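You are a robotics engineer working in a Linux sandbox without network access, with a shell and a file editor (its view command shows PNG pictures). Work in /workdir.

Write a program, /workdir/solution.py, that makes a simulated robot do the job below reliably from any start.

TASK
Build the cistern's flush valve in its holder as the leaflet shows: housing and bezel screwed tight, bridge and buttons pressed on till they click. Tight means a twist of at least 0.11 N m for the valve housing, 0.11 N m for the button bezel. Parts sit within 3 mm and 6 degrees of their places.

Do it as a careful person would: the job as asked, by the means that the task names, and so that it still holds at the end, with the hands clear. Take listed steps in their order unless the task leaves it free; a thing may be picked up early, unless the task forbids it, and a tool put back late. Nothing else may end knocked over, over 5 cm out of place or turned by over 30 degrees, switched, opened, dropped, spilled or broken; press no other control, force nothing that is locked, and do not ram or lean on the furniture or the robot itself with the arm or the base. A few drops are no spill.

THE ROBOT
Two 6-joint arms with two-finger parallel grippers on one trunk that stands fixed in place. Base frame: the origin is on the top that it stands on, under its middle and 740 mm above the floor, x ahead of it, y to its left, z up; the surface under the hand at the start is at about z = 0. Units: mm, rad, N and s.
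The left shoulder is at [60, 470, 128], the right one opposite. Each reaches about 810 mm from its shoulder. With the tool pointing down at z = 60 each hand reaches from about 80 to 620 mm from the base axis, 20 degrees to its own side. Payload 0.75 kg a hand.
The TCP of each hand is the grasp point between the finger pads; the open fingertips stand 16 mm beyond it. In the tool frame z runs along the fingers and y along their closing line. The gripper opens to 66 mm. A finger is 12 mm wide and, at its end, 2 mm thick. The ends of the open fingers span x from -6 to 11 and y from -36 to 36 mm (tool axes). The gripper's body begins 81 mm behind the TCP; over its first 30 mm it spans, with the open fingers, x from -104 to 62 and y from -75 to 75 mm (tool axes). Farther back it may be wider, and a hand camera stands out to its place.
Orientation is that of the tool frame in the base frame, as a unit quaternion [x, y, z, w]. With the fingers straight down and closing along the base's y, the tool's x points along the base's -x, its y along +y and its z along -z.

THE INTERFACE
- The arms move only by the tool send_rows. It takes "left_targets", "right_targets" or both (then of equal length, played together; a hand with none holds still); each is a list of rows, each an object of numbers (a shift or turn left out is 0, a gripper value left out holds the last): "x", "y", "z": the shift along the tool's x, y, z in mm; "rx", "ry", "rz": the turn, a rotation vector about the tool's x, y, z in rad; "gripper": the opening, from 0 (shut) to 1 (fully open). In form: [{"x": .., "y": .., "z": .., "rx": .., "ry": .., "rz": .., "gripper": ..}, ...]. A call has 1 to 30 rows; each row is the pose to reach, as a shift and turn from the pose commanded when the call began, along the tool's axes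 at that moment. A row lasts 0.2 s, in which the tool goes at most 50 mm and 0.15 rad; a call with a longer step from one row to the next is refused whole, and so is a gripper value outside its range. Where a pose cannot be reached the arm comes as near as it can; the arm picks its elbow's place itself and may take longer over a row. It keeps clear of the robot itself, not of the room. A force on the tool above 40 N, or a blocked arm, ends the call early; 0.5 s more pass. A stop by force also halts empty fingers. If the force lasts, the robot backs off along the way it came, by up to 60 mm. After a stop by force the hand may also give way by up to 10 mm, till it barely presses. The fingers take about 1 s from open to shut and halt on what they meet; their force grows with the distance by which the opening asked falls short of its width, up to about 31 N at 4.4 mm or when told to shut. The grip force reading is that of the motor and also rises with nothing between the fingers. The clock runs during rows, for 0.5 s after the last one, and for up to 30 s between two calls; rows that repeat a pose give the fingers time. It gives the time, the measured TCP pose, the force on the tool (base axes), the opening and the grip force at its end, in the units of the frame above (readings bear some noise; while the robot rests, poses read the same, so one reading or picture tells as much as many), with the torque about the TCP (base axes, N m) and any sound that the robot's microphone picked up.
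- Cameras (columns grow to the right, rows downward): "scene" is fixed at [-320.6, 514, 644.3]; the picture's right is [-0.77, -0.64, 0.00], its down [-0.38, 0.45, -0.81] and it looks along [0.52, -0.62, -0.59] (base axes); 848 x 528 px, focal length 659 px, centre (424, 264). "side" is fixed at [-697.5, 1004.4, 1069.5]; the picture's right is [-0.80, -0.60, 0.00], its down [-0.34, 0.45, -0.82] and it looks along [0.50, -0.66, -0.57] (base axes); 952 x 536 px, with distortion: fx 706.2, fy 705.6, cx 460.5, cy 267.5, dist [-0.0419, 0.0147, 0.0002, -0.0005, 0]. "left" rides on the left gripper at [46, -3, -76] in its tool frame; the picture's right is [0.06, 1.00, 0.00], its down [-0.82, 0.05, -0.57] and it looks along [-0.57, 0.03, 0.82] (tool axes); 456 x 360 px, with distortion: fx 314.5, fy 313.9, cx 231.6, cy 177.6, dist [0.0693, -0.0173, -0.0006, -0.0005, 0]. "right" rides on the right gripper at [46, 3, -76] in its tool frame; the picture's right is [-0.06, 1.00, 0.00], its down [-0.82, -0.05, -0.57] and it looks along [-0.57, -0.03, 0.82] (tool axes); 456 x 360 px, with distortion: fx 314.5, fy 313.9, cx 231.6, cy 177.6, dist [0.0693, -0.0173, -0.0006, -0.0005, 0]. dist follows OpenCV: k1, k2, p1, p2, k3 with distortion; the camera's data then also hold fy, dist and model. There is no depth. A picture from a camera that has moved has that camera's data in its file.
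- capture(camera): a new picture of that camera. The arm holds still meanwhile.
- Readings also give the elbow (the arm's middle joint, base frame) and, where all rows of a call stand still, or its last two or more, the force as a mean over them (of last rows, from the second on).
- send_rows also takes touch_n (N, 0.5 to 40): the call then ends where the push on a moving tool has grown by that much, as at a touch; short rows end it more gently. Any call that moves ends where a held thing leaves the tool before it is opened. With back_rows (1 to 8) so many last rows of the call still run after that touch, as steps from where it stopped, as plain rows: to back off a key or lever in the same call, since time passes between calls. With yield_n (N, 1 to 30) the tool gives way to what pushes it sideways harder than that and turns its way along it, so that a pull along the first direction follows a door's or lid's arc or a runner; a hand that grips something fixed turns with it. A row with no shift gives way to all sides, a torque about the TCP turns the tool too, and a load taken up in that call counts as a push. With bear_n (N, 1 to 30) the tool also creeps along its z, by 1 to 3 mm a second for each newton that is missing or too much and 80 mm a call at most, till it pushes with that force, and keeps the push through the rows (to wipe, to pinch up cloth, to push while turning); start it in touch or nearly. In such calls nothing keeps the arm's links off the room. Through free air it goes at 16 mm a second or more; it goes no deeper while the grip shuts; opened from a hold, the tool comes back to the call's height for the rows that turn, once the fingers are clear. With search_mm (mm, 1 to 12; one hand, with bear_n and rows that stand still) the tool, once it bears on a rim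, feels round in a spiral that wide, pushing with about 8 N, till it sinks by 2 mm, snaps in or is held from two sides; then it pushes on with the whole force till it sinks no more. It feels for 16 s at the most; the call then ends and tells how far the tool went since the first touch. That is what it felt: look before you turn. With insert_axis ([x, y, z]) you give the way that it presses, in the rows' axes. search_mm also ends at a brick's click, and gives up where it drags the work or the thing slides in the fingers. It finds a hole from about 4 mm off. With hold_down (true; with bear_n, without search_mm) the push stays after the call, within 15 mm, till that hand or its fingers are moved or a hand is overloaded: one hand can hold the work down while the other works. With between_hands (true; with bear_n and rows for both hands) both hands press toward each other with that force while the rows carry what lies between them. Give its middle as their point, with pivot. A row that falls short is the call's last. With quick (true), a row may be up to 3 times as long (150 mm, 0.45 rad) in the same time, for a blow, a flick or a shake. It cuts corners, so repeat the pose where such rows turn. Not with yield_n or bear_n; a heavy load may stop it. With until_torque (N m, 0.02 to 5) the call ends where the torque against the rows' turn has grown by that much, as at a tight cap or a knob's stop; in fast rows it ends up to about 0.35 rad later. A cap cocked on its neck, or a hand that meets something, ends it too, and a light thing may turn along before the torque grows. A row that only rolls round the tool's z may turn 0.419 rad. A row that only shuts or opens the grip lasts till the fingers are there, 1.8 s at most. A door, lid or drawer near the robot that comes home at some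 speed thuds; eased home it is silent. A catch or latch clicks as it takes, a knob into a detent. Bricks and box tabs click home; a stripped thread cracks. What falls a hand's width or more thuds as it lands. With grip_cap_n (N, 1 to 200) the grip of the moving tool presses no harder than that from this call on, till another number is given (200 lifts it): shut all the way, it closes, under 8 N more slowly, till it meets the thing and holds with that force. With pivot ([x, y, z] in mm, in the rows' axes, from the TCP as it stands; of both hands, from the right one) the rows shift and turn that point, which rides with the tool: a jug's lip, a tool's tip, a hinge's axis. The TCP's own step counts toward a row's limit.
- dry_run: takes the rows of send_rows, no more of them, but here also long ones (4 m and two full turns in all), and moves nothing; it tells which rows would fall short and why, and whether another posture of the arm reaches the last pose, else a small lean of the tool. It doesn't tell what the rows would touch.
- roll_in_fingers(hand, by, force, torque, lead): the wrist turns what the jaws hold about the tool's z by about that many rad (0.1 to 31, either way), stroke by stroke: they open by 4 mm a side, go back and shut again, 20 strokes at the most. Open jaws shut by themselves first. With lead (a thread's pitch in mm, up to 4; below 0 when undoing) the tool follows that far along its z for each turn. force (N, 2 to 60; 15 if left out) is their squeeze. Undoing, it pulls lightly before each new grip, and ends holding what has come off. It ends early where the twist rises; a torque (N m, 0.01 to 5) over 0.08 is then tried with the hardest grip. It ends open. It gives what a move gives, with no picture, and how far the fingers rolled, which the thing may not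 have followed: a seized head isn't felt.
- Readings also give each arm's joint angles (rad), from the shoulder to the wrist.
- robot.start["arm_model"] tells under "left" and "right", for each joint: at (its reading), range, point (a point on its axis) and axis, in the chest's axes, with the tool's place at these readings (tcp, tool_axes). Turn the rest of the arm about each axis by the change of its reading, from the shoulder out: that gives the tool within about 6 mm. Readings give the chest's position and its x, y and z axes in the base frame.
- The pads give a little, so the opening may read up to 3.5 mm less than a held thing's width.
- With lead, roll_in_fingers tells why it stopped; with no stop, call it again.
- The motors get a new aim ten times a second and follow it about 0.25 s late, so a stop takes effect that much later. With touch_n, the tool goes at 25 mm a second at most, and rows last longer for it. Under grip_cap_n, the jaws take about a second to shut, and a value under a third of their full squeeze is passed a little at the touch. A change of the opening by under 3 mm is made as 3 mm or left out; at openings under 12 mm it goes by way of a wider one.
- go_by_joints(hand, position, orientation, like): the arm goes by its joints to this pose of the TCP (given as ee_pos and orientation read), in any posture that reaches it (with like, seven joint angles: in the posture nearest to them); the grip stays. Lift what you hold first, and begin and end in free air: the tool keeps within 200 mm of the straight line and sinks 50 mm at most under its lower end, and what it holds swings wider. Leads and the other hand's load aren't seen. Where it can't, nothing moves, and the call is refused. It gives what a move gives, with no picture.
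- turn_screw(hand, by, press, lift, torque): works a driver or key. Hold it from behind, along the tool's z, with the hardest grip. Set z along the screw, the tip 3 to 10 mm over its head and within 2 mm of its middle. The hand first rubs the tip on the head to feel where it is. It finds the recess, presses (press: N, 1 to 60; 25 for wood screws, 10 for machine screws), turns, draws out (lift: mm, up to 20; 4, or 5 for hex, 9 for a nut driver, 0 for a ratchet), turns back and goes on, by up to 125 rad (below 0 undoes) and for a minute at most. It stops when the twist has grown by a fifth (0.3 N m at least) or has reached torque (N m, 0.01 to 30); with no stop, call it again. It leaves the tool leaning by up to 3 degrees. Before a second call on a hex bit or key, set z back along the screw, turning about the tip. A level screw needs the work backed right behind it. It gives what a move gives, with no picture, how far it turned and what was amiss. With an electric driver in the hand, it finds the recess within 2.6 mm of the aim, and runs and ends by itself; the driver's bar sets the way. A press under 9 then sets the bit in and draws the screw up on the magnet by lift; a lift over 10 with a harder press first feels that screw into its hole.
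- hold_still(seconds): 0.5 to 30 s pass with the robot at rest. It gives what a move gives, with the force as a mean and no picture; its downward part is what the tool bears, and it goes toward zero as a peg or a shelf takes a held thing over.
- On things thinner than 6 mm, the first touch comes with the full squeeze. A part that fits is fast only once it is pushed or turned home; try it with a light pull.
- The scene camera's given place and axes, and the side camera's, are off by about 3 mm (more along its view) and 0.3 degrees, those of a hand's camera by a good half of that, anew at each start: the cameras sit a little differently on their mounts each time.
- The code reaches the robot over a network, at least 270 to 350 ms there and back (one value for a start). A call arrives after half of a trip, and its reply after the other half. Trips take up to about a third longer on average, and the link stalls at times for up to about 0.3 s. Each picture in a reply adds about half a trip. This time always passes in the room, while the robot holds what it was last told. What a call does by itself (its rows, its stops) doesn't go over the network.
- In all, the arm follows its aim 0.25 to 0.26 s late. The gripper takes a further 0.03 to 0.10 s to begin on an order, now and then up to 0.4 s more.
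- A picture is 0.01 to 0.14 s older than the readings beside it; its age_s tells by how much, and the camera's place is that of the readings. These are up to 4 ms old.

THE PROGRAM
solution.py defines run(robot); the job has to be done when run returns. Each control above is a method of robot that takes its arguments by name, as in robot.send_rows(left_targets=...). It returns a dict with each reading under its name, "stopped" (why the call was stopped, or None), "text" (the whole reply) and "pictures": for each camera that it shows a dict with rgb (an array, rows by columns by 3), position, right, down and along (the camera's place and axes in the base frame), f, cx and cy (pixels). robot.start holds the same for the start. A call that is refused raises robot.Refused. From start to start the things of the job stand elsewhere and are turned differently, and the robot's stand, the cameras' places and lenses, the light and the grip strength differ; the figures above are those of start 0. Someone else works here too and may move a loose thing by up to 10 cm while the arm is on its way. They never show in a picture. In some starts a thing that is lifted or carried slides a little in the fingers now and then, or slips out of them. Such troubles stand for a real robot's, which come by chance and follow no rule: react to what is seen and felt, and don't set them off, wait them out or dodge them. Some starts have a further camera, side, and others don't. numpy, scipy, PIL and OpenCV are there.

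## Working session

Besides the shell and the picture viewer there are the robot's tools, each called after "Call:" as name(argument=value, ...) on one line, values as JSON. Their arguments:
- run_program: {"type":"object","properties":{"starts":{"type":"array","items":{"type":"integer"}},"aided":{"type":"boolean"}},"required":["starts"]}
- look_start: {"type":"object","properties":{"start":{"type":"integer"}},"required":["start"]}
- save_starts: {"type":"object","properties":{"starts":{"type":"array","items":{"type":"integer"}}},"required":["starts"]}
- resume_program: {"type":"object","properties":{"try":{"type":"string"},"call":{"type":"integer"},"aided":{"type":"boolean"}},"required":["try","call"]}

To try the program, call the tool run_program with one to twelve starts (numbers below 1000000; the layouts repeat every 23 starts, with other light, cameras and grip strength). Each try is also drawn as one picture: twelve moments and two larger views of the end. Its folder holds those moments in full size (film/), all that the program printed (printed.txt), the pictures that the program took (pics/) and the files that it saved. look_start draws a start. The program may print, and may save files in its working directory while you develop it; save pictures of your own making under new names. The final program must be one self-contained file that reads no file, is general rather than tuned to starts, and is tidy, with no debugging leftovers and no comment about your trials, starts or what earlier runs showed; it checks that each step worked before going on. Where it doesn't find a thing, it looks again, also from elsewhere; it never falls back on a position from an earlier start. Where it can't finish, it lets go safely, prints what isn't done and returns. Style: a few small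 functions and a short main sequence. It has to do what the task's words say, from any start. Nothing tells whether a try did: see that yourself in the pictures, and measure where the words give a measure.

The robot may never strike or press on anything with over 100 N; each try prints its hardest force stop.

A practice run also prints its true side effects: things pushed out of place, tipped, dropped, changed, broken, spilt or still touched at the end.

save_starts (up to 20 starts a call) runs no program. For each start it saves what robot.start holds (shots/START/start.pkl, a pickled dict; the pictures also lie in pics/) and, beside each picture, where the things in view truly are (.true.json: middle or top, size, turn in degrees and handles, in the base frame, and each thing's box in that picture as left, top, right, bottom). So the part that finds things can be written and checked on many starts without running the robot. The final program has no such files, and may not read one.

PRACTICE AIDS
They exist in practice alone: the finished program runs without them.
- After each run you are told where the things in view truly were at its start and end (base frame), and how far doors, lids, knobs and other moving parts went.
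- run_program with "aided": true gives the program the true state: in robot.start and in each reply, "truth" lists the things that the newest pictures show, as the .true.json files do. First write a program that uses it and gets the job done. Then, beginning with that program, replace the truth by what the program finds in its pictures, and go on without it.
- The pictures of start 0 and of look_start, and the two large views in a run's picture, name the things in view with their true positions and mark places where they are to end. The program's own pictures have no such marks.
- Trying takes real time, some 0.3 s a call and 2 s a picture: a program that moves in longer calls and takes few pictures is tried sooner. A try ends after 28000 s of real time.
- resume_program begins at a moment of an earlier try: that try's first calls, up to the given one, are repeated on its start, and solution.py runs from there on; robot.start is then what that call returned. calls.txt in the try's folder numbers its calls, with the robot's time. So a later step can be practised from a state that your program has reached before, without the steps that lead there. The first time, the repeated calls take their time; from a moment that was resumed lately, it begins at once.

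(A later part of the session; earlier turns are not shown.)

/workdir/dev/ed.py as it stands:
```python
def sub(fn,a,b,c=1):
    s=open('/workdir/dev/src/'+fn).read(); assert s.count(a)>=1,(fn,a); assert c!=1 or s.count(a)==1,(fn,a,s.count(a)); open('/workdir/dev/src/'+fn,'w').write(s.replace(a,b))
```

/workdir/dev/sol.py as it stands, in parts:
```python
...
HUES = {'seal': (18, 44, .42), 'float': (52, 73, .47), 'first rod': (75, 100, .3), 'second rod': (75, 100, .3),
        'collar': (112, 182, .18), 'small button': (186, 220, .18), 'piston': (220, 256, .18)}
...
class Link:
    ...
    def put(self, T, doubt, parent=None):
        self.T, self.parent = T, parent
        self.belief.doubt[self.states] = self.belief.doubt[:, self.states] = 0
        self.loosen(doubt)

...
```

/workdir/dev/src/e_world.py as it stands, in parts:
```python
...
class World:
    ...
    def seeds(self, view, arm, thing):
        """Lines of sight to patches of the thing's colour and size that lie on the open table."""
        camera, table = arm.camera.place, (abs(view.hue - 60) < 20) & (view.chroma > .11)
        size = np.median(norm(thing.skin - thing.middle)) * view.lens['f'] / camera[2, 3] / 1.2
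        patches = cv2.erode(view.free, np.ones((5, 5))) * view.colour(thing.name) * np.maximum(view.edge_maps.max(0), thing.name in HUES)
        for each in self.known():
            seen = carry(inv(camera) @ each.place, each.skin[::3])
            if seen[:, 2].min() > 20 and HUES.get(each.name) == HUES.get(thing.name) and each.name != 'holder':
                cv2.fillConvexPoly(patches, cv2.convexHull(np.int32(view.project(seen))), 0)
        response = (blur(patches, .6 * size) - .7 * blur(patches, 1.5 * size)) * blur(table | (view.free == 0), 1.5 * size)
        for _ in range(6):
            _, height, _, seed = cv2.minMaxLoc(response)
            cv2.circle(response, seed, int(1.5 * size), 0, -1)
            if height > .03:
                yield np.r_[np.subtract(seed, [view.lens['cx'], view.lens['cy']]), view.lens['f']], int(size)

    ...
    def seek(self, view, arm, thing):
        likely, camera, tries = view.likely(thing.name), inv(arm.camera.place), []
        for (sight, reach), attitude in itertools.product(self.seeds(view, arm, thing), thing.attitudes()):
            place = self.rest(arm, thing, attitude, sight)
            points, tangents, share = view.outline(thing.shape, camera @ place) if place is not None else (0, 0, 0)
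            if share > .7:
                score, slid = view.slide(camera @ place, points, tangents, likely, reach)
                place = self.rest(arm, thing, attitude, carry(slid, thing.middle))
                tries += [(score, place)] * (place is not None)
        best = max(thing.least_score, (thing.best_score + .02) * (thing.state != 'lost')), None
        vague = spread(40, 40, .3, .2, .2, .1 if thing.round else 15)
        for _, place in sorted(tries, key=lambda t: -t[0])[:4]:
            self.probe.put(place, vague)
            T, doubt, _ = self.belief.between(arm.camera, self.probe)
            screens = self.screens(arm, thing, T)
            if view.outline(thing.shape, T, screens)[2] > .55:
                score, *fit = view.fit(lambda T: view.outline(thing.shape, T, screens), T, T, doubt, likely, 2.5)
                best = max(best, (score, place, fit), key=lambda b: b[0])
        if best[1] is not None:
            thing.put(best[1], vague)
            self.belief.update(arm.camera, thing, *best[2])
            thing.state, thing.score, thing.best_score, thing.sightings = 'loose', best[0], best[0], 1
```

```bash
cd /workdir/dev && cat src/g_steps.py; cat wrap.py; cat full.sh sc.sh sm.sh res.sh seg.sh; cat off2.py
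```

```text
# ---------------------------------------------------------------- the steps and their grips

HOVER, THREAD, STROKE, TIGHT, TOUCH = 18, 6, 100 * DEG, .17, 6


@dataclasses.dataclass
class Step:
    """A part is held across `width` with the fingertips at the height `tips`. It goes to `x` on the
    outlet, meets its guide with its foot at the height `entry` and comes to rest at `seat`."""
    name: str
    width: float
    tips: float
    x: float
    entry: float
    seat: float
    joint: str = 'loose'
    pressed: tuple = None                    # where the fingertips press it: x, z and their opening
    middle: float = 0                        # where along its x it is held
    turns: tuple = tuple(range(0, 360, 15))  # how the hand may be turned on it, in degrees
    flat: tuple = None                       # the width and middle of a grip on a button's flat side
    berth: float = 0                         # how far along x it keeps from its neighbour on the way down
    skew: float = 0                          # how far the closing fingers turn it, in degrees
    spot: np.ndarray = None                  # a place on the table to go to instead of the outlet

    @property
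    def opening(self):
        return min(self.width + 18 + .3 * abs(self.skew), OPEN)

    def hold(self, turn, tilt):
        """The tool's pose on the part."""
        return pose(self.middle, 0, self.tips + 4, rz=turn * DEG) @ pose(ry=np.pi - tilt * DEG) @ inv(PADS)

    def goal(self, world, z=0):
        """The part's pose so high above its seat."""
        base = world.things['outlet'].place if self.spot is None else self.spot
        return base @ pose(self.x, 0, self.seat + z)

    def hover(self, world):
        """The part's pose before it is lowered."""
        return self.goal(world, self.entry - self.seat + HOVER) @ pose(self.berth)

    def stopovers(self, spots):
        """Moves of the part to these places on the table, with all the grips that will do for that."""
        grips = [{}] + [dict(width=self.flat[0], middle=self.flat[1], turns=(90, 270), skew=skew)
                        for skew in (0, 18, -18, 35, -35) if self.flat]
        return [dataclasses.replace(self, x=0, entry=0, seat=0, joint='loose', spot=spot, **grip)
                for grip in grips for spot in spots]


STEPS = [Step('seal', 17.6, 7, 0, 78, 38.3, 'snug', (0, 3.1, 26)),
         Step('piston', 15, 69, 0, 78, 56.5),
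         Step('housing', 58.2, 93, 0, 144, 44.3, 'screw'),
         Step('tube', 24.5, 92, 54, 57, 38),
         Step('float', 31.4, 20, -52, 159, 78),
         Step('collar', 19.4, 4, -52, 159, 114.3),
         Step('bridge', 49.7, 14, 0, 159, 140.3, 'click', (0, 11.6, 55)),
         Step('first rod', 12.9, 32, -10, 174, 152.3),
         Step('second rod', 12.9, 32, 10, 174, 152.3),
         Step('bezel', 55, 30, 0, 197, 168.3, 'screw'),
         Step('small button', 40.8, 14, 0, 206, 196.3, 'click', (-10, 21.1, 22), -5, (0, 180), (17.3, -12)),
         Step('large button', 41.6, 14.5, 0, 206, 196.3, 'click', (10, 21.5, 22), 6, (0, 180), (23.4, 9), 3)]


def best_turn(arm, gap, turns, poses, width, need, shunned=()):
    """The turn about the part's axis that gives the hand room and leaves its wrist straightest, and its cost."""
    best, width = (np.inf, None), min(width, OPEN)
    level = [turn for turn in turns if abs(poses(turn)[0][2, 1]) < .15]
    for cost, turn in sorted((abs(arm.solve(poses(turn)[0])[5]), turn) for turn in level):
        if cost < best[0] and all(map(arm.reaches, poses(turn))):
            failures = sum(norm(twist(inv(T) @ poses(turn)[0]) / np.repeat([30, .6], 3)) < 1 for T in shunned)
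            room = min(4.5 + arm.leeway(poses(turn)[0], width) / 2.5, 99 if failures < 2 else 10 / failures)
            room = min(room, *(gap(T, width, None) for T in poses(turn))) if room > need else 0
            if room > need:
                best = min(best, (cost + max(20 / room - 1, 0), turn))
    return best


def choose_grip(world, step, start, need):
    """The arm, and the tool's pose on the part when taking it at `start` with this much room and when setting it."""
    thing, least, best = world.things[step.name], np.inf, None
    ends = step.goal(world), step.hover(world)
    gap, upright = room_for(world, world.arms[0], [thing], False, start[:2, 3]), start[2, 2] > .9
    most = 24 if step.spot is None else 32 if upright else 60
    for tilt, arm in itertools.product(sorted(range(-most, most + 1, 4), key=abs), world.arms):
        cost = abs(tilt) / 5 * upright + norm((start - arm.shoulder)[:2, 3]) / 150
        for turns in [] if cost > least else [step.turns] if thing.round else zip(step.turns):
            taking = best_turn(arm, gap, turns, lambda a: [pose(z=z) @ start @ step.hold(a + step.skew, tilt) for z in (0, 45)],
                               step.opening, need, thing.shunned)
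            if cost + taking[0] < least:
                setting = best_turn(arm, gap, turns, lambda a: [T @ step.hold(a, tilt) for T in ends], step.width + 8,
                                    1.5 if step.spot is None else 20)
                if cost + taking[0] + setting[0] < least:
                    least = cost + taking[0] + setting[0]
                    best = arm, step.hold(taking[1] + step.skew, tilt), step.hold(setting[1], tilt)
    return best


def free_spots(world, thing):
    """Places on the table for a part, near the holder and on the part's side of it."""
    outlet = world.things['outlet'].place
    taken = np.vstack([world.fixed] + [carry(each.place, each.skin) for each in world.known() if each is not thing])
    spots = [xy for xy in itertools.product(range(-10, 240, 40), range(-320, 321, 40))
             if norm(taken - [*xy, 0]).min() > 35 + norm(thing.skin[:, :2]).max()]
    spots.sort(key=lambda xy: norm(np.subtract(xy, [150, np.clip(thing.place[1, 3], -80, 80)])))
    return [pose(*xy, rz=twist(outlet)[5] + yaw * DEG) for xy in spots[:12] for yaw in (0, 60, -60)[:3 - 2 * thing.round]]


def plan(world, step):
    """The next move of a part and its grip: to its place, or to a spot from where a hand can take it there."""
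    thing = world.things[step.name]
    moves = [step] * int(thing.place[2, 2] > .9) + step.stopovers(free_spots(world, thing))
    for need, move in itertools.product((6, 4, 1.5), moves):
        grip = choose_grip(world, move, thing.place, need)
        if grip and (move is step or choose_grip(world, step, move.spot, 20)):
            return move, grip
    raise Trouble(f'no hand can get at the {step.name}')


# ---------------------------------------------------------------- taking and setting

def creep(arm, goal, point, end, pace=7, push=TOUCH, until=lambda left: False):
    """Lowers the tool towards goal() till it is `end` above it, steering a point of the tool onto
    the goal's vertical. What it meets it presses with up to `push`; gives the height that is left."""
    halts = [arm.halts] * 2
    for _ in range(40):
        T, G = arm.tool.place @ pose(*point), goal() @ pose(*point)
        left = T[2, 3] - G[2, 3]
        if left < end + 1 or arm.push > push or norm(arm.aside) > 9 or until(left) or arm.halts > halts[0] + 7:
            break
        way, rise = twist(inv(T) @ pose(z=left) @ G), 1.5 if halts[-1] > halts[-2] else -min(pace, left - end)
        if arm.push > TOUCH and left < 4:
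            arm.bear(min(arm.push + pace, push + 3), np.clip((G - T)[:2, 3] * .7, -1.5, 1.5))
        else:
            arm.line(pose(z=rise) @ T @ pose(*way * .7) @ pose(*-point))
        halts.append(arm.halts)
    return left


def steady(arm, goal, point, within=1.2):
    """Corrects the tool sideways till a point of it is this near the goal's vertical."""
    height = carry(arm.tool.place, point)[2]
    for _ in range(6):
        T, G = arm.tool.place @ pose(*point), goal() @ pose(*point)
        way = twist(inv(T) @ pose(z=max(height, T[2, 3]) - G[2, 3]) @ G)
        if norm((T - G)[:2, 3]) < within and norm(way[3:]) < 1.2 * within * DEG or arm.push > 7 or norm(arm.aside) > 4:
            return
        arm.line(T @ pose(*way * .7) @ pose(*-point))


def grasp(world, arm, thing, step, taking):
    """Shuts the fingers on a part, which centres it between them."""
    arm.grip(0)
    if not -5 < arm.width - step.width < 4 + abs(step.skew) / 2:
        raise Trouble(f'the fingers have missed the {thing.name}')
    if thing.name in RACKED and not thing.parent and thing.place[2, 3] > 4:
        world.fixed = np.vstack([world.fixed, carry(thing.place, skin([ring(33, -8, 0), ring(9, 0, 15)], 12))])
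    x, _, z, _, pitch, yaw = twist(inv(arm.tool.place @ PADS) @ thing.place @ taking @ PADS)
    lever = adjoint(thing.hold @ PADS)
    thing.play = lever @ spread(1.5, .3, 1.5, .5, 2, .1 if thing.round else 2) @ lever.T
    thing.put(PADS @ pose(x, 0, z, 0, pitch, 0 if thing.round else yaw) @ inv(thing.hold @ PADS), thing.play, arm.tool)
    thing.state, thing.width, thing.shunned, arm.load = 'held', step.width, [], thing


def take(world, arm, step, taking):
    """Comes down over a part, making sure on the way that it is still there, and grips it."""
    thing, seen_at = world.things[step.name], world.things[step.name].place
    arm.halts = 0
    thing.shunned.append(seen_at @ taking)

    def goal():
        T = thing.place @ taking
        return pose(*arm.outward(T) * min(max(1 - arm.leeway(T, step.opening), 0) + 1.2 * arm.halts, 9)) @ T
    clear = carry(seen_at, thing.skin)[:, 2].max() - carry(goal(), TIPS)[2]
    watch(world, world.other(arm), step.entry, seen_at)
    travel(world, arm, pose(z=clear + 30) @ goal(), OPEN)
    for height in (clear + 8, 0, None):
        world.look(arm)
        if thing.score < MISSED if thing.score is not None else height:
            thing.state = 'lost'
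        if thing.state == 'lost' or norm((thing.place - seen_at)[:3, 3]) > 15:
            raise Trouble(f'the {thing.name} is not where it was')
        if height:
            arm.grip(step.opening)
        elif height == 0:
            steady(arm, goal, TIPS)
        if height is not None and creep(arm, goal, TIPS, height, 11) > height + 5:
            raise Trouble(f'the fingers have come down on something at the {thing.name}')
    grasp(world, arm, thing, step, taking)


def look_at_load(world, arm, cameras):
    """Finds anew how the part sits in the fingers, as it may have slid."""
    for wide in (1, 12):
        arm.load.loosen(wide * arm.load.play)
        if world.sees(arm.load, cameras):
            return


def bring(world, arm, step):
    """Lifts the held part and carries it over its place."""
    hover = step.hover(world)
    x, y, z = (hover - arm.load.place)[:3, 3]
    arm.line(pose(z=z if np.hypot(x, y) < 10 else 45) @ arm.tool.place, step=8)
    look_at_load(world, arm, [arm])
    travel(world, arm, hover @ inv(arm.load.T))
    if step.spot is None:
        watch(world, world.other(arm), step.entry)


def lower(world, arm, step):
    """Lines the held part up with its place and lowers it till it is home."""
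    thing, depth, arm.clicked = arm.load, step.entry - step.seat, False

    def goal():
        return step.goal(world) @ pose(berth) @ inv(thing.T)

    def ends(left):
        caught = left > depth - 2.5 and arm.push > 7 and step.joint != 'snug'
        return caught or arm.clicked and step.joint == 'click' or left < 1.5 and arm.push > 3 and step.joint == 'loose'
    for _ in range(4):
        for height, berth in ((10, step.berth), (5, 0)):
            look_at_load(world, arm, [arm, world.other(arm)])
            creep(arm, goal, thing.T[:3, 3], depth + height, 6)
        steady(arm, goal, thing.T[:3, 3], 1)
        left = creep(arm, goal, thing.T[:3, 3], -4, 7, {'screw': 6, 'snug': 25}.get(step.joint, 13), ends)
        if left < {'click': 6, 'snug': depth - 10}.get(step.joint, 2.5):
            return
        arm.ease()
        arm.line(pose(z=8) @ arm.tool.place)
    raise Trouble(f'the {thing.name} does not go into its place')


def leave(world, arm, step):
    """Notes that the part is out of the fingers and should be in its place."""
    thing, outlet = arm.load, world.things['outlet']
    doubt = spread(1, 1, 2.5, 1.5, 1.5, .1 if thing.round else 2)
    if step.spot is None:
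        thing.put(pose(step.x, 0, max(step.seat, thing.place[2, 3] * (step.joint == 'snug'))), doubt, outlet)
        outlet.loosen(spread(.4, .4, .1, .2, .2, 1))
    else:
        thing.put(step.spot, spread(3, 3, .5, .3, .3, .1 if thing.round else 5))
    thing.state, arm.load = 'set' if thing.parent else 'loose', None


def let_go(world, arm, step):
    arm.ease()
    leave(world, arm, step)
    arm.grip(arm.width + 13)
    withdraw(arm, world.things[step.name])


def withdraw(arm, thing):
    """Raises the fingertips clear of a part."""
    rise = carry(thing.place, thing.skin)[:, 2].max() + 22 - carry(arm.tool.place, TIPS)[2]
    arm.line(pose(z=max(rise, 5)) @ arm.tool.place, step=8)


def check(world, step, low, high, degrees=6):
    """Makes sure by eye that a part stands on its place, within these heights over its seat; gives its height."""
    thing = world.things[step.name]
    if not world.sees(thing, world.arms):
        thing.loosen(spread(3, 3, 8, 4, 4, .1 if thing.round else 5))
        if not world.sees(thing, world.arms):
            thing.state = 'set' if thing.fast else 'lost'
            raise Trouble(f'the {thing.name} is not seen in its place')
    x, y, z, *turn = twist(inv(step.goal(world)) @ thing.place)
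    if np.hypot(x, y) > 3 or not low < z < high or norm(np.array(turn[:3 - thing.round])) > degrees * DEG:
        thing.state = 'set' if thing.fast else 'loose'
        raise Trouble(f'the {thing.name} does not sit in its place')
    return z


# ---------------------------------------------------------------- screwing and pressing

def stroke(arm, idling):
    """Turns the gripped part, in small steps once it resists; tells whether it has got tight."""
    idle = np.clip(np.median(idling), .03, .1)
    twists = [arm.roll(STROKE, until_torque=.08)]
    felt = arm.reply['stopped']
    idling += [] if felt else twists
    while len(twists) < 14 and (max(twists[-2:]) > idle + .06 or felt and len(twists) < 7):
        twists.append(arm.roll(3 * DEG))
        if min(twists[-2:]) > idle + TIGHT:
            return True
    return False


def screw(world, step):
    """Screws a part down stroke by stroke, the fingers beside the float's rod. The hand bears
    down a little, which keeps the outlet between the holder's pegs."""
    thing, idling = world.things[step.name], [.04]

    def grip(turn, z=0):
        sunk = np.clip(thing.T[2, 3] - step.seat, -THREAD, 0)
        return step.goal(world, sunk + z + step.tips + TIP) @ pose(rz=turn + STROKE / 2) @ pose(ry=np.pi)
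    arm, turn = min(itertools.product(world.arms, (0, np.pi)), key=lambda choice: (
        not choice[0].reaches(grip(choice[1], 22)), norm((choice[0].tool.place - thing.place)[:2, 3]),
        abs(choice[0].solve(grip(choice[1]))[5] + STROKE / 2)))
    watch(world, world.other(arm), step.entry)
    travel(world, arm, grip(turn, 26), OPEN)
    for _ in range(22):
        steady(arm, lambda: grip(turn), TIPS)
        creep(arm, lambda: grip(turn), TIPS, 1, 10)
        arm.grip(0, 25)
        arm.bear(5)
        rolled, tight = arm.joints.read[5], stroke(arm, idling)
        arm.ease()
        arm.grip(OPEN)
        thing.loosen(spread(.2, .2, 1.5, .3, .3, .1))
        world.things['outlet'].loosen(spread(.4, .4, .1, .1, .1, 2))
        world.look(world.other(arm))
        if tight:
            return withdraw(arm, thing)
        arm.roll(rolled - arm.joints.read[5], .35)
    raise Trouble(f'the {thing.name} does not get tight')


def press(world, arm, step):
    """Presses a part home with the lower edges of the spread fingertips."""
    thing, (x, z, width) = world.things[step.name], step.pressed
    edge = carry(PADS, [-np.clip(100 * thing.hold[2, 0], -5, 5), 0, 4])

    def goal():
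        return step.goal(world) @ pose(*[x, 0, z] - carry(thing.hold, edge)) @ thing.hold
    arm.grip(width)
    creep(arm, goal, edge, thing.T[2, 3] - step.seat + 10, 10)
    steady(arm, goal, edge)
    creep(arm, goal, edge, -8, 6, 29, lambda _: arm.clicked)
    arm.ease()
    thing.put(thing.T @ pose(z=step.seat - thing.T[2, 3]), spread(1, 1, 3, 1, 1, .1 if thing.round else 3), thing.parent)
    withdraw(arm, thing)
    if step.joint == 'click' and not arm.clicked:
        raise Trouble(f'the {thing.name} has not clicked')


# ---------------------------------------------------------------- the job

def fit(world, step):
    """Does what is left to do of a step, and checks it."""
    thing, outlet = world.things[step.name], world.things['outlet']
    find(world, outlet)
    outlet.state = 'set'
    while thing.state != 'set':
        find(world, thing)
        move, (arm, taking, thing.hold) = plan(world, step)
        take(world, arm, move, taking)
        bring(world, arm, move)
        lower(world, arm, move)
        let_go(world, arm, move)
    arm = min(world.arms, key=lambda arm: norm((arm.tool.place - thing.place)[:2, 3]))
    if step.joint == 'screw':
        check(world, step, -THREAD - 3, 3)
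        thing.fast = True
        screw(world, step)
    elif step.joint == 'click' and not arm.clicked:
        check(world, step, -3, 8, 3.5)
        press(world, arm, step)
    elif step.joint == 'snug' and check(world, step, -3, step.entry - step.seat) > 1.2:
        press(world, arm, step)
    thing.fast, sunk = step.joint != 'loose', THREAD * (step.joint == 'screw')
    check(world, step, -sunk - 3, -sunk + 2.5)


def put_down(world, arm, step):
    """Sets the held part on a free spot of the table."""
    gap = room_for(world, arm)
    for spot, turn in itertools.product(free_spots(world, arm.load), (0, 60, -60, 120, -120, 180)):
        move = step.stopovers([spot @ pose(rz=turn * DEG)])[0]
        if arm.reaches(T := move.spot @ inv(arm.load.T)) and gap(T, OPEN) > 15:
            bring(world, arm, move)
            lower(world, arm, move)
            return let_go(world, arm, move)
    raise Trouble(f'there is no room to put the {step.name} down')


def recover(world, step):
    """Frees the hands after a mishap."""
    thing = world.things[step.name]
    for arm in world.arms:
        if arm.has_lost_load():
            T = thing.place
            leave(world, arm, step)
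            if norm((T - thing.place)[:2, 3]) > 8:
                thing.put(T, SHAKE)
                thing.state = 'lost'
        arm.ease()
        if not arm.load:
            arm.grip(arm.width + 13)
        arm.line(above(arm, arm.tool.place, arm.tool.place[2, 3] + 30))
        if arm.load and norm((thing.place - step.goal(world))[:2, 3]) < 10:
            bring(world, arm, step)
        if arm.load:
            put_down(world, arm, step)


def attempt(world, step):
    """Tries a step several times; tells whether it is done."""
    for tries in range(7):
        try:
            if tries:
                recover(world, step)
            if tries < 6:
                fit(world, step)
                return True
        except Trouble as trouble:
            print(f'Fitting the {step.name}: {trouble}.')
    return False


def look_round(world):
    """Takes the hands back from the leaflet and looks the table over."""
    for arm in world.arms:
        back = [arm.solve(arm.polar(bearing, *PARKED[1:])) for bearing in (abs(arm.joints.read[0]) / DEG, PARKED[0])]
        with contextlib.suppress(Trouble):
            arm.follow(joint_path([arm.joints.read, *back]), width=OPEN)
        world.gauge_camera(arm)
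    for arm in world.arms:
        with contextlib.suppress(Trouble):
            survey(world, arm)


def stand_clear(world, arm):
    """Sets down what the hand still holds, right where it is, and takes the hand away."""
    if arm.load:
        floor = pose(z=-arm.load.place[2, 3]) @ arm.tool.place
        creep(arm, lambda: floor, TIPS, -3, 11)
        arm.load = None
        arm.grip(OPEN)
    park(world, arm)


def run(robot):
    world = World(robot)
    look_round(world)
    undone = [step.name for step in itertools.dropwhile(lambda step: attempt(world, step), STEPS)]
    for arm in world.arms:
        with contextlib.suppress(Trouble):
            stand_clear(world, arm)
    print(f"Not done: {', '.join(undone)}." if undone else 'The flush valve is built.')
"""development wrapper: logs calls, looks and truth"""
import sys,os,time,traceback,pickle
import sol
from sol import *
from dbg import overlay
np.set_printoptions(precision=1,suppress=True,linewidth=200)
S=type('S',(),dict(n=0,truth={},world=None,time=0,looks=[],moves=[]))
def f(v,p=1): return '['+' '.join(f'{x:.{p}f}' for x in np.ravel(v))+']'
def tw(T): return twist(T)/[1,1,1,DEG,DEG,DEG]
def lean(T): return np.r_[T[:3,3],T[0,2]/DEG,T[1,2]/DEG,np.arctan2(T[1,0],T[0,0])/DEG]
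class Spy:
    def __init__(s,r): s.r=r; s.start=r.start; s.Refused=r.Refused
    def __getattr__(s,name):
        def call(**kw):
            r=getattr(s.r,name)(**kw); S.n+=1; S.time=r.get('time_s',S.time)
            if r.get('truth') and name=='capture':
                rods=[t for t in r['truth'] if t['name']=='push rod']
                S.truth.update({t['name']:t for t in r['truth']}); S.fresh=r['truth']
            extra={k:v for k,v in r.items() if k not in s.start and v!='' and not any(x in k for x in ('allow','mean force','truth','stops so far','stopped'))}
            if name!='capture': extra.update({'txt':l for l in r['text'].split('\n') if not l.startswith(('left','right','time_s','chest','heard','stopped','stops so far'))})
            if extra or r.get('stopped'): print('   !',S.n,name,extra,r.get('stopped'))
            return r
        return call
def true_of(name):
    key='push rod' if 'rod' in name else name.split()[0]; o=S.truth.get('valve outlet'); out=''
    for t in getattr(S,'fresh',[]):
        if key in t['name'] and o:
            O=pose(*o['centre'][:2],0,rz=o['yaw']*DEG)@pose(-5.6)
            out+=f" true{f(carry(inv(O),t['centre'])[:2],0)} z{f(t['foot_top_z'],0)} tilt {t['tilt']} yaw {(t['yaw']-o['yaw']+180)%360-180:.0f}"
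    return out
def save(w,name):
    r=w.robot
    for o in (w,*w.arms): o.robot=None
    pickle.dump((w,S.n,S.truth),open(f'state_{S.n}.pkl','wb'))
    for o in (w,*w.arms): o.robot=r
def restore(robot,run,n):
    w,S.n,S.truth=pickle.load(open(f'/workdir/runs/{run}/state_{n}.pkl','rb')); S.world=w
    for o in (w,*w.arms): o.robot=robot
    for a in w.arms: a.sliding=np.zeros(6); a.push=0; a.clicked=False; a.halts=0; a.aside=np.zeros(2); a.read(a.reply); a.cast=getattr(a,'cast',np.zeros(2))
    for t in w.things.values(): t.shape=SHAPES[t.name]; t.least_score=FOUND.get(t.name,.38); t.shunned=[]; t.best_score=getattr(t,'best_score',.6)
    return w
def patch():
    look0=World.look
    def look(w,arm,*a,**k):
        before={n:t.state for n,t in w.things.items()}; S.world=w
        v=look0(w,arm,*a,**k); t=w.things.get(getattr(S,'part',None)); msg=''
        if t and t.state!='lost' and w.things['outlet'].state!='lost':
            msg=f"{t.name} {t.state} "+(f"{t.score:.2f}/{t.debug[0]:.1f}/{t.surprise:.0f}" if t.score is not None and hasattr(t,'debug') else '-')+f" {f(lean(inv(w.things['outlet'].place)@t.place))}"+(f" grip{f(tw(t.hold@t.T)[:5])}" if t.state=='held' else '')+true_of(t.name)
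        low=' '.join(f'{n[:5]}:{x.score:.2f}'+(f'/{x.surprise:.0f}!' if getattr(x,'surprise',0)>4 else '') for n,x in w.things.items() if x.score is not None and (x.score<sol.KEPT or getattr(x,'surprise',0)>4) and x is not t)
        ch=' '.join(f'{n}->{x.state}' for n,x in w.things.items() if x.state!=before[n])
        print(' look',S.n,arm.side[0],msg,'| low' if low else '',low,ch)
        cv2.imwrite(f'ov/{S.n:04d}.jpg',overlay(w,arm,v,text=f'{S.n} {arm.side}'),[cv2.IMWRITE_JPEG_QUALITY,92]); return v
    World.look=look
    send0=Arm.send
    def send(arm,changes,width=None,**k):
        q0,t0=arm.joints.read.copy(),arm.torque.copy()
        try: send0(arm,changes,width,**k)
        finally:
            S.moves.append((S.n,arm.side,q0,t0,changes[-1],arm.joints.read.copy(),arm.torque.copy(),getattr(arm,'want',None),S.stack[-1] if S.stack else '')); arm.want=None
            w=S.world; rel=''
            if w and arm.load: rel='part'+f(lean(inv(w.things['outlet'].place)@arm.load.place))
            elif w and getattr(S,'part',None): rel='tip'+f(carry(inv(w.things[S.part].place)@arm.tool.place,[2.5,0,16]))
            print('    mv',S.n,arm.side[0],len(changes),rel,'F',f(np.r_[arm.aside,arm.push],0),f'M{arm.torque[5]:.2f}','w',arm.width,k if k else '')
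    Arm.send=send
    follow0=Arm.follow
    def follow(arm,path,**k):
        arm.want=path[-1] if len(path)<=30 else None; return follow0(arm,path,**k)
    Arm.follow=follow; S.stack=[]
    def traced(name):
        g=getattr(sol,name)
        def h(*a,**k):
            st=[x for x in a if isinstance(x,Step)]
            if st: S.part=st[0].name
            if name in ('fit','screw','press'): save(a[0],f'{name}_{S.part.split()[0]}')
            print(' '*len(S.stack)+'>',name,S.part if st else '',f'#{S.n} t={S.time:.0f}'); S.stack.append(name)
            try:
                r=g(*a,**k)
                if name=='plan': print('   chosen',None if r[0].spot is None else lean(r[0].spot),[x.side if isinstance(x,Arm) else (round(float(np.arccos(min(1,-x[2,2]))/DEG)),round(float(np.arctan2(-x[0,1],x[1,1])/DEG))) for x in r[1]])
                return r
            except Trouble as e: print('   TROUBLE in',name,e); raise
            finally: S.stack.pop()
        setattr(sol,name,h)
    for n in 'fit survey watch travel plan lower creep steady grasp take bring let_go screw press find stand_up check recover put_down'.split():
        if hasattr(sol,n): traced(n)
    sol.NOTE=lambda *a: print('  NOTE',*[f(x,2) if isinstance(x,(float,np.ndarray)) else x for x in a])
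def main(robot,body):
    real=sys.stdout; sys.stdout=open('log.txt','w',buffering=1); os.makedirs('ov',exist_ok=True); patch(); t0=time.time(); pickle.dump(robot.start,open('start.pkl','wb'))
    try: body(Spy(robot))
    except Exception: traceback.print_exc(file=sys.stdout)
    pickle.dump(S.moves,open('moves.pkl','wb')); print('real time',round(time.time()-t0),'cpu',round(time.process_time())); sys.stdout=real
#!/bin/sh
cat > /workdir/solution.py <<F
import sys; sys.path.insert(0,'/workdir/dev')
import wrap, sol
def run(robot):
    wrap.main(robot, sol.run)
F
export OMP_NUM_THREADS=1; cd /workdir/dev; L=${@:-$(ls sv | sed 's/.pkl//')}; L=$(echo $L | tr ' ' '\n'); (python t7.py o1.pkl $(echo "$L" | sed -n '1~2p') > o1.txt &  python t7.py o2.pkl $(echo "$L" | sed -n '2~2p') > o2.txt; wait); cat o1.txt o2.txt; python t8.py
#!/bin/sh
for d in /workdir/runs/$1*; do echo "== $(basename $d) $(grep -E '^> fit' $d/log.txt | sed -E 's/> fit (....)[a-z ]* #([0-9]+).*/\1\2/' | tr '\n' ' ')"; grep -E '^Fitting|^Not |^The flush|Error|real time|stopped in|thud|crack' $d/log.txt | grep -v 'torque' | cut -c1-170 | uniq -c | sed -E 's/ +/ /g'; done
#!/bin/sh
# res.sh run n first last [python lines]
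cat > /workdir/solution.py <<F
import sys; sys.path.insert(0,'/workdir/dev')
import wrap, sol
from sol import *
def body(robot):
    w=wrap.restore(robot,'$1',$2)
    $5
    all(sol.attempt(w,st) for st in STEPS[$3:$4])
    wrap.save(w,'end')
def run(robot):
    wrap.main(robot, body)
F
#!/bin/sh
# seg.sh run from to : log between call numbers
awk -v a=$2 -v b=$3 '{ if ($1=="mv"||$1=="look"||$1=="!") n=$2; if (n>=a && n<=b) print }' /workdir/runs/$1/log.txt | grep -v -E '> (creep|steady|travel|watch|plan|find|grasp|survey)|TROUBLE|hardest at .. N.} None' | sed -E 's/ +/ /g; s/\{.grip_cap_n.: 200\}//; s/ (small|large) button / /; s/^ mv ([0-9]+) (.) [0-9]+ (part)?/\1\2 /; s/ w ([0-9]+)\.[0-9]/ w\1/; s/-0 /0 /g;s/ look / L/' | cut -c1-170
"""replays a run's survey; gives (world, [(arm, view, camera place)])"""
import sys,time
from common import *
import sol
from sol import *
from off1 import Mock,true_places,err
def pics(run):
    for f in sorted(glob.glob(f'/workdir/runs/{run}/pics/*t.png'),key=lambda f:int(f.split('/')[-1].split('_')[0])):
        if '/000_' in f: continue
        p=json.load(open(f[:-3]+'json')); p['rgb']=cv2.imread(f)[...,::-1]; yield f.endswith('right.png'),p
def replay(run):
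    s=int(run.split('start')[1]); R=Mock(); f=f'/workdir/runs/{run}/start.pkl'
    R.start=pickle.load(open(f,'rb')) if os.path.exists(f) else start(s); w=World(R); out=[]; old=run<'009'
    for i,(side,p) in zip(range(16 if old else 18),pics(run)):
        arm=w.arms[side]; arm.tool.put(pose(),SHAKE,arm.joints); R.pic=p
        if (i%8==0 if old else i<2): w.gauge_camera(arm)
        if old or i>1: v=w.look(arm); out.append((arm,v,arm.joints.read.copy(),p))
    return w,out,true_places(s%23)
if __name__=='__main__':
  for run in sys.argv[1:]:
    w,out,W=replay(run); R=w.robot
    for o in (w,*w.arms): o.robot=None
    pickle.dump((w,[(a,q,p) for a,v,q,p in out],W),open(f'sv/{run}.pkl','wb'))
    print(run,' '.join(f'{n[:5]}:{t.sightings}{err(t,W).round().astype(int).tolist() if t.state!="lost" else "LOST"}'.replace(' ','') for n,t in w.things.items() if t.state=='lost' or t.sightings<2 or norm(err(t,W))>12),flush=True)
```

```bash
cd /workdir/dev && cat t7.py t8.py off1.py common.py feas.py ov.py ed.py mk.sh; cat o1.txt o2.txt; ls sv; ls ../runs | tail -30
```

```text
"""scores of true and false seek candidates"""
import sys
from off2 import *
rec=[]
fit0=View.fit; seek0=World.seek; cur=[None]
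def seek(w,view,arm,thing):
    cur[0]=(w,arm,thing)
    try: seek0(w,view,arm,thing)
    finally: cur[0]=None
def fit(v,*a):
    r=fit0(v,*a)
    if cur[0]:
        w,arm,t=cur[0]; P=arm.camera.place@r[1]; key='rod' if 'rod' in t.name else t.name.split()[0]
        d=min(norm((carry(T,t.middle)-carry(P,t.middle))[:2]) for n,T in cur[1] if key in n)
        rec.append((t.name,r[0],d,cur[2]))
    return r
World.seek=seek; View.fit=fit
for run in sys.argv[2:]:
    cur[1:]=true_places(int(run.split('start')[1])%23),run
    w,out,W=replay(run)
    print(run,' '.join(f'{n[:5]}:{t.sightings}{err(t,W).round().astype(int).tolist() if t.state!="lost" else "LOST"}'.replace(' ','') for n,t in w.things.items() if t.state=='lost' or t.sightings<2 or norm(err(t,W))>12),flush=True)
pickle.dump(rec,open(sys.argv[1],'wb'))
import pickle,numpy as np
rec=pickle.load(open('o1.pkl','rb'))+pickle.load(open('o2.pkl','rb'))
for n in sorted({r[0] for r in rec}):
    best={}
    for m,s,d,run in rec:
        if m==n and d<30: best[run]=max(best.get(run,0),s)
    print(n,'true',np.round(sorted(best.values())[:5],2),'false',np.round(sorted(s for m,s,d,run in rec if m==n and d>=30)[-5:],2))
import sys,time
from common import *
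from sol import *
import models
np.set_printoptions(precision=1,suppress=True,linewidth=200)
class Mock:
    def capture(s,camera): return {'pictures':{camera:s.pic}}
def true_places(s):
    th=list(truth(s).values())
    if s%23==20 and not any(t['name']=='valve outlet' for t in th): th.append(truth(14)['valve outlet'])
    return models.world(th)
def err(th,W):
    k='rod' if 'rod' in th.name else th.name.split()[0]
    T=min([T for n,T in W if n==k],key=lambda T:norm((T-th.place)[:3,3]))
    return np.r_[(th.place-T)[:2,3],0 if th.round else twist(inv(T)@th.place)[5]/DEG]
if __name__=='__main__':
  verbose='-v' in sys.argv
  for s in [int(a) for a in sys.argv[1:] if a!='-v']:
    t0=time.time(); R=Mock(); R.start=start(s); w=World(R); D=pickle.load(open(f'../runs/008_start{s}/data.pkl','rb')); W=true_places(s); ev=[]
    for i,l in enumerate(D['log']):
        for a in w.arms: a.read(l['r'])
        arm=w.arms[l['h']=='right']; arm.tool.put(pose(),SHAKE,arm.joints); R.pic=l['pic']
        if i%8==0: ev.append('gauge %.2f'%w.gauge_camera(arm))
        before={n:(t.state,t.sightings) for n,t in w.things.items()}
        w.look(arm)
        for n,t in w.things.items():
            if t.state=='lost' and before[n][0]!='lost': ev.append(f'{i}:-{n}')
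            elif t.state!='lost' and t.sightings==1 and t.score and norm(err(t,W))>60: ev.append(f'{i}:false {n} {t.score:.2f} {t.place[:2,3]}')
        if verbose: print(i,' '.join(f'{n[:5]}{"+" if t.sightings==1 else ":"}{t.score:.2f}'+(f'/{t.surprise:.0f}/{t.debug[1]:.0f}' if t.sightings>1 else '') for n,t in w.things.items() if t.score is not None))
    print('==',s,'%.0fs'%(time.time()-t0),ev,[a.joints.offset[3:]/DEG for a in w.arms])
    print('  ',' '.join(f'{n[:5]}:{t.sightings}{err(t,W).round().astype(int).tolist() if t.state!="lost" else "LOST"}'.replace(' ','') for n,t in w.things.items()))
import json, pickle, glob, os, numpy as np, cv2
def truth(s):
    T={}
    for f in sorted(glob.glob(f'/workdir/shots/{s}/pics/*.true.json')):
        for t in json.load(open(f))['things']:
            n=t['name']
            if n=='push rod':
                n='rod %d %d'%tuple(t['centre'][:2])
            T[n]=t
    return T
def start(s):
    return pickle.load(open(f'/workdir/shots/{s}/start.pkl','rb'))
def sheet(ims, cols, out='/workdir/dev/m.png', scale=1.0):
    h=max(i.shape[0] for i in ims); w=max(i.shape[1] for i in ims)
    ims=[cv2.copyMakeBorder(i,0,h-i.shape[0],0,w-i.shape[1],cv2.BORDER_CONSTANT) for i in ims]
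    while len(ims)%cols: ims.append(np.zeros_like(ims[0]))
    m=np.vstack([np.hstack(ims[i:i+cols]) for i in range(0,len(ims),cols)])
    if scale!=1: m=cv2.resize(m,None,fx=scale,fy=scale,interpolation=cv2.INTER_CUBIC if scale>1 else cv2.INTER_AREA)
    cv2.imwrite(out,m)
def plot(series,title='',w=300,h=220,line=True):
    im=np.full((h,w,3),255,np.uint8); X=np.hstack([s[0] for s in series]); Y=np.hstack([s[1] for s in series])
    x0,x1,y0,y1=X.min(),X.max()+1e-9,Y.min(),Y.max()+1e-9
    for (x,y),col in zip(series,[(200,0,0),(0,0,220),(0,150,0),(0,0,0),(200,0,200),(0,160,200)]*3):
        p=np.c_[10+(np.array(x)-x0)/(x1-x0)*(w-20),h-20-(np.array(y)-y0)/(y1-y0)*(h-40)].astype(np.int32)
        if line: cv2.polylines(im,[p],False,col,1,cv2.LINE_AA)
        for q in p: cv2.circle(im,tuple(map(int,q)),2,col,-1)
    cv2.putText(im,title,(5,13),0,.42,(0,0,0)); cv2.putText(im,'x %.2f..%.2f y %.2f..%.2f'%(x0,x1,y0,y1),(5,h-4),0,.42,(0,0,0))
    return im
import sys,time
from common import *
import sol
from sol import *
from off1 import true_places,Mock
def make(s):
    R=Mock(); R.start=start(s); w=World(R); W=true_places(s); rods=[T for n,T in W if n=='rod']
    for n,t in w.things.items():
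        c=[rods[n[0]=='s']] if 'rod' in n and len(rods)>(n[0]=='s') else [T for k,T in W if k==n.split()[0].replace('holder','outlet')]
        if c: t.put(c[0],SHAKE); t.state='loose'
    return w
def desc(x): return (round(float(np.arcsin((np.cross(x[:3,1],x[:3,2]))[2])/DEG)),round(float(np.arctan2(-x[0,1],x[1,1])/DEG)))
if __name__=='__main__':
  for s in map(int,sys.argv[1:]):
    w=make(s); out=[]
    for st in STEPS:
        t=w.things[st.name]
        if t.state=='lost': out.append(st.name[:4]+'?')
        else:
          try:
            t0=time.time(); mv,(a,h1,h2)=plan(w,st); txt=f'{st.name[:4]}:{a.side[0]}{-desc(h1)[0]}'
            lw=a.leeway(t.place@h1,mv.opening)
            if lw<15: txt+=f'(lw{lw:.0f})'
            if mv is not st:
                txt+=f'>{mv.spot[:2,3]}w{mv.width}s{mv.skew}'; t.put(mv.spot,SHAKE); mv,(a,h1,h2)=plan(w,st); txt+=f'{a.side[0]}{-desc(h1)[0]}'+'!!'*(mv is not st)
            if time.time()-t0>3: txt+=f'[{time.time()-t0:.0f}s]'
            out.append(txt)
          except Trouble: out.append(f'{st.name.upper()}{t.T[:2,3].round()}')
        t.put(pose(st.x,0,st.seat-6*(st.joint=='screw')),SHAKE,w.things['outlet']); t.state='set'
    print(s,*out,flush=True)
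import sys
from common import *
run=glob.glob(f'/workdir/runs/{sys.argv[1]}*')[0]; have=[int(f[:4]) for f in os.listdir(run+'/ov')]
ims=[cv2.imread(f'{run}/ov/{min(have,key=lambda h:abs(h-int(n))):04d}.jpg') for n in sys.argv[2:]]
sheet(ims,min(len(ims),2 if len(ims) in(2,4) else 3),scale=.75 if len(ims)<3 else .6 if len(ims)==4 else .5)
def sub(fn,a,b,c=1):
    s=open('/workdir/dev/src/'+fn).read(); assert s.count(a)>=1,(fn,a); assert c!=1 or s.count(a)==1,(fn,a,s.count(a)); open('/workdir/dev/src/'+fn,'w').write(s.replace(a,b))
#!/bin/sh
cd /workdir/dev && cat src/*.py > sol.py
008_start1 
008_start14 
008_start20 holde:0[2,-1,170] outle:10[2,-2,170]
008_start3 
008_start6 
027_start1 
027_start3 
028_start46 
028_start52 
028_start54 
028_start58 housi:1[2,-3,0]
028_start60 bridg:5[-6,0,-173]
028_start66 secon:1[2,-1,0]
008_start10 
008_start2 small:1[-1,-1,0]
008_start21 small:1[0,1,0]
008_start4 small:1[-3,0,0]
008_start8 
027_start2 small:1[0,1,0]
027_start8 
028_start51 
028_start53 housi:1[3,0,0]
028_start56 housi:1[-4,-2,0] colla:1[-5,-3,0]
028_start59 
028_start65 small:1[-1,-2,0]
028_start67 small:1[2,1,0]
008_start1.pkl
008_start10.pkl
008_start14.pkl
008_start2.pkl
008_start20.pkl
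008_start21.pkl
008_start3.pkl
008_start4.pkl
008_start6.pkl
008_start8.pkl
027_start1.pkl
027_start2.pkl
027_start3.pkl
027_start8.pkl
028_start46.pkl
028_start51.pkl
028_start52.pkl
028_start53.pkl
028_start54.pkl
028_start56.pkl
028_start58.pkl
028_start59.pkl
028_start60.pkl
028_start65.pkl
028_start66.pkl
028_start67.pkl
013_start0
014_start0
015_start0
016_start0
017_start0
018_start0
019_start0
020_start0
021_start0
022_start0
023_start0
024_start0
025_start0
026_start0
027_start1
027_start2
027_start3
027_start8
028_start46
028_start51
028_start52
028_start53
028_start54
028_start56
028_start58
028_start59
028_start60
028_start65
028_start66
028_start67
```

View /workdir/start0/pics/000_scene.png

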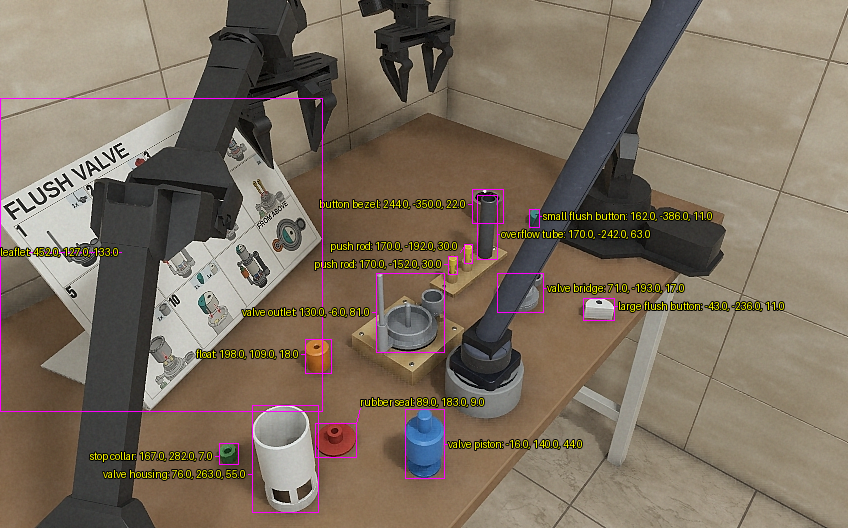

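```bash
cd /workdir/dev && python - <<'E'
from ed import sub
sub('e_world.py',"""            if seen[:, 2].min() > 20 and HUES.get(each.name) == HUES.get(thing.name) and each.name != 'holder':""",
"""            alike = HUES.get(each.name) == HUES.get(thing.name) and each.name not in ('holder', thing.name)
            if alike and seen[:, 2].min() > 20:""")
sub('e_world.py',"""        if best[1] is not None:
            thing.put(best[1], vague)""","""        if best[1] is not None:
            if thing.name == 'outlet':
                self.things['holder'].state = 'lost'
            thing.put(best[1], vague)""")
E
sh mk.sh; sed -i "s/    print(run,' '.join/    print(run,[round(float(t.best_score),2) for t in w.things.values() if not t.round],' '.join/" t7.py; time sh sc.sh
```

```text
008_start1 [0.78, 0.65, 0.66, 0.75, 0.71] 
008_start14 [0.77, 0.68, 0.66, 0.76, 0.81] 
008_start20 [0.8, 0.66, 0.62, 0.76, 0.73] 
008_start3 [0.82, 0.61, 0.57, 0.77, 0.74] 
008_start6 [0.8, 0.63, 0.6, 0.7, 0.77] 
027_start1 [0.78, 0.67, 0.66, 0.72, 0.68] 
027_start3 [0.82, 0.6, 0.56, 0.76, 0.75] 
028_start46 [0.77, 0.64, 0.56, 0.65, 0.75] 
028_start52 [0.81, 0.66, 0.64, 0.73, 0.74] 
028_start54 [0.74, 0.64, 0.69, 0.79, 0.74] 
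028_start58 [0.75, 0.58, 0.62, 0.75, 0.79] housi:1[2,-3,0]
028_start60 [0.81, 0.66, 0.65, 0.74, 0.77] 
028_start66 [0.74, 0.64, 0.62, 0.75, 0.76] secon:1[2,-1,0]
008_start10 [0.78, 0.56, 0.53, 0.7, 0.67] 
008_start2 [0.77, 0.64, 0.63, 0.77, 0.8] small:1[-1,-1,0]
008_start21 [0.75, 0.58, 0.49, 0.63, 0.64] small:1[0,1,0]
008_start4 [0.75, 0.65, 0.63, 0.77, 0.71] small:1[-3,0,0]
008_start8 [0.73, 0.61, 0.6, 0.75, 0.63] 
027_start2 [0.78, 0.64, 0.66, 0.76, 0.86] small:1[0,1,0]
027_start8 [0.73, 0.61, 0.65, 0.76, 0.6] 
028_start51 [0.73, 0.59, 0.62, 0.76, 0.78] 
028_start53 [0.76, 0.62, 0.62, 0.79, 0.76] housi:1[3,0,0]
028_start56 [0.8, 0.63, 0.65, 0.84, 0.74] housi:1[-4,-2,0] colla:1[-5,-3,0]
028_start59 [0.76, 0.65, 0.62, 0.79, 0.71] 
028_start65 [0.71, 0.58, 0.57, 0.71, 0.77] small:1[-1,-2,0]
028_start67 [0.8, 0.67, 0.65, 0.8, 0.65] small:1[2,1,0]
bezel true [0.55 0.6  0.6  0.61 0.61] false [0.25 0.26 0.31 0.33 0.63]
bridge true [0.46 0.46 0.48 0.48 0.48] false [0.26 0.26 0.27 0.29 0.29]
collar true [0.53 0.59 0.59 0.6  0.62] false [0.19 0.19 0.21 0.22 0.22]
first rod true [0.47 0.51 0.52 0.52 0.52] false [0.16]
float true [0.67 0.69 0.71 0.72 0.73] false [0.3  0.31 0.31 0.34 0.34]
housing true [0.54 0.59 0.61 0.62 0.62] false [0.27 0.28 0.33 0.34 0.37]
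large button true [0.58 0.62 0.63 0.64 0.66] false [0.49 0.49 0.49 0.49 0.53]
outlet true [0.35 0.39 0.43 0.44 0.48] false [0.47 0.47 0.47 0.48 0.55]
piston true [0.54 0.54 0.56 0.56 0.6 ] false [0.05 0.11 0.12 0.15]
seal true [0.57 0.63 0.64 0.66 0.66] false [0.11 0.65 0.65 0.65 0.65]
second rod true [0.4  0.43 0.47 0.47 0.47] false [0.16]
small button true [0.6  0.63 0.63 0.64 0.65] false [0.35 0.35 0.35 0.36 0.36]
tube true [0.59 0.6  0.6  0.61 0.61] false [0.39 0.4  0.43 0.43 0.46]
real	5m4.504s
user	9m26.016s
sys	0m1.536s
```

```bash
cd /workdir/dev && python - <<'E'
import pickle
rec=pickle.load(open('o1.pkl','rb'))+pickle.load(open('o2.pkl','rb'))
for r in rec:
    if r[2]>=30 and r[1]>.44 and r[0]!='large button': print(r[0],round(r[1],2),round(r[2]),r[3])
E
export OMP_NUM_THREADS=1; (python feas.py 0 1 2 3 4 5 6 7 8 9 10 11 > f1.txt & python feas.py 12 13 14 15 16 17 18 19 20 21 22 > f2.txt; wait); cat f1.txt f2.txt | cut -c1-260
```

```text
bezel 0.63 30 008_start20
outlet 0.45 38 027_start1
outlet 0.47 38 027_start1
outlet 0.48 32 028_start46
outlet 0.47 30 028_start46
outlet 0.55 32 028_start60
outlet 0.45 37 028_start60
outlet 0.44 34 028_start60
outlet 0.47 32 028_start66
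tube 0.46 633 008_start8
outlet 0.44 36 027_start2
outlet 0.47 34 027_start2
seal 0.65 31 028_start53
seal 0.65 31 028_start53
seal 0.65 31 028_start53
seal 0.65 31 028_start53
0 seal:l-4 pist:l0 hous:l0 tube:r0 floa:l8 coll:l0 brid:r0 firs:r0 seco:r0 beze:r0 smal:r-16(lw2)>[  70. -160.]w40.8s0r0[14s] larg:r0
1 seal:l0 pist:l0 hous:l0 tube:r0 floa:l4 coll:l0 brid:r0 firs:r0 seco:r0 beze:r0 smal:r0 larg:r0
2 seal:l0 pist:l0 hous:l0 tube:r0 floa:l4 coll:l0(lw15) brid:r0 firs:r0 seco:r0 beze:r0 smal:r-16(lw4)>[ 150. -160.]w17.3s-35r0[10s] larg:r0
3 seal:r0 pist:r0 hous:r4 tube:l0 floa:r4 coll:r0 brid:l0 firs:l0 seco:l0 beze:l0 smal:l0 larg:l0
4 seal:l0 pist:l0 hous:l0 tube:r0 floa:l4 coll:l0 brid:r0 firs:r0 seco:r0 beze:r0 smal:r12(lw6)>[ 190. -160.]w40.8s0r0[4s] larg:r0
5 seal:l0 pist:l0 hous:l0 tube:r0 floa:l4 coll:l-12(lw5) brid:r0 firs:r0 seco:r0 beze:r0 smal:r0 larg:r0
6 seal:r0 pist:r0 hous:r4 tube:l0 floa:r4 coll:r0 brid:l0 firs:l0 seco:l0 beze:l0 smal:l0 larg:l0
7 seal:l0 pist:l0 hous:l0 tube:r0 floa:l4 coll:l0 brid:r0 firs:r0 seco:r0 beze:r0 smal:r20>[ 150. -160.]w17.3s0r16[3s] larg:r0(lw15)
8 seal:l0 pist:l0 hous:l0 tube:r0 floa:l4 coll:l0 brid:r4 firs:r12 seco:r4 beze:r12 smal:r12 larg:r8
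9 seal:l0 pist:l0 hous:l0 tube:r0 floa:l4 coll:l0 brid:r0 firs:r0 seco:r0 beze:r0 smal:r-4(lw6)>[ 190. -160.]w40.8s0r0 larg:r0
10 seal:r0 pist:r0 hous:r0 tube:l0 floa:r8 coll:r0 brid:r12 firs:r0 seco:r4 beze:l24 smal:l24 larg:l24
11 seal:l0 pist:l0 hous:l0 tube:r0 floa:l4 coll:l0 brid:r0 firs:r0 seco:r0 beze:r0 smal:r-4(lw15)>[ 190. -160.]w40.8s0r0 larg:r0
12 seal:l0 pist:l0 hous:l0 tube:r0 floa:l4 coll:l0 brid:r4 firs:r12 seco:r4 beze:r12 smal:r-4(lw11)>[ 150. -120.]w40.8s0r12 larg:r8
13 seal:l0 pist:l0 hous:l0 tube:r0 floa:l8 coll:l0 brid:r0 firs:r0 seco:r0 beze:r0 smal:r-24(lw7)>[ 190. -200.]w40.8s0r0 larg:r8
14 seal:l0 pist:l0 hous:l12 tube:r0 floa:l4 coll:l0 brid:r0 firs:r0 seco:r0 beze:r0 smal:r0 larg:r0
15 seal:l0 pist:l0 hous:l0 tube:r0 floa:l4 coll:l0 brid:r0 firs:r0 seco:r0 beze:r0 smal:r-28(lw-6)>[ 150. -160.]w17.3s-35r0[31s] larg:r0
16 seal:l0 pist:l0 hous:l0 tube:r0 floa:l4 coll:l0 brid:r0 firs:r0 seco:r0 beze:r0 smal:r0(lw7) larg:r0
17 seal:l0 pist:l0 hous:l0 tube:r0 floa:l4 coll:l0 brid:r0 firs:r0 seco:r0 beze:r0 smal:r-12(lw4)>[ 190. -160.]w40.8s0r0 larg:r0
18 seal:l0 pist:l0 hous:l0 tube:r0 floa:l4 coll:l0 brid:r0 firs:r0 seco:r0 beze:r0 smal:r4(lw7)>[ 150. -160.]w40.8s0r0 larg:r0
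19 seal:l0 pist:l0 hous:l0 tube:r0 floa:l4 coll:l-12(lw8) brid:r0 firs:r0 seco:r0 beze:r0(lw13) smal:r-28(lw4)>[ 150. -160.]w17.3s0r0[5s] larg:r0
20 seal:l0 pist:l0 hous:l12 tube:r0 floa:l4 coll:l0 brid:r0 firs:r0 seco:r0 beze:r0 smal:r0(lw6) larg:r0
21 seal:l0 pist:l0 hous:l0 tube:r0 floa:l4 coll:l-4(lw9) brid:r4 firs:r12 seco:r4 beze:r12 smal:r-24(lw5)>[ 150. -120.]w17.3s-18r12[6s] larg:r8
22 seal:l0 pist:l0 hous:l0 tube:r0 floa:l4 coll:l0(lw8) brid:r0 firs:r0 seco:r0 beze:r0 smal:r0(lw4) larg:r0
```

```bash
cd /workdir/dev && sh mk.sh && sh full.sh && cp -r src src_029
```

```text
(no output)
```

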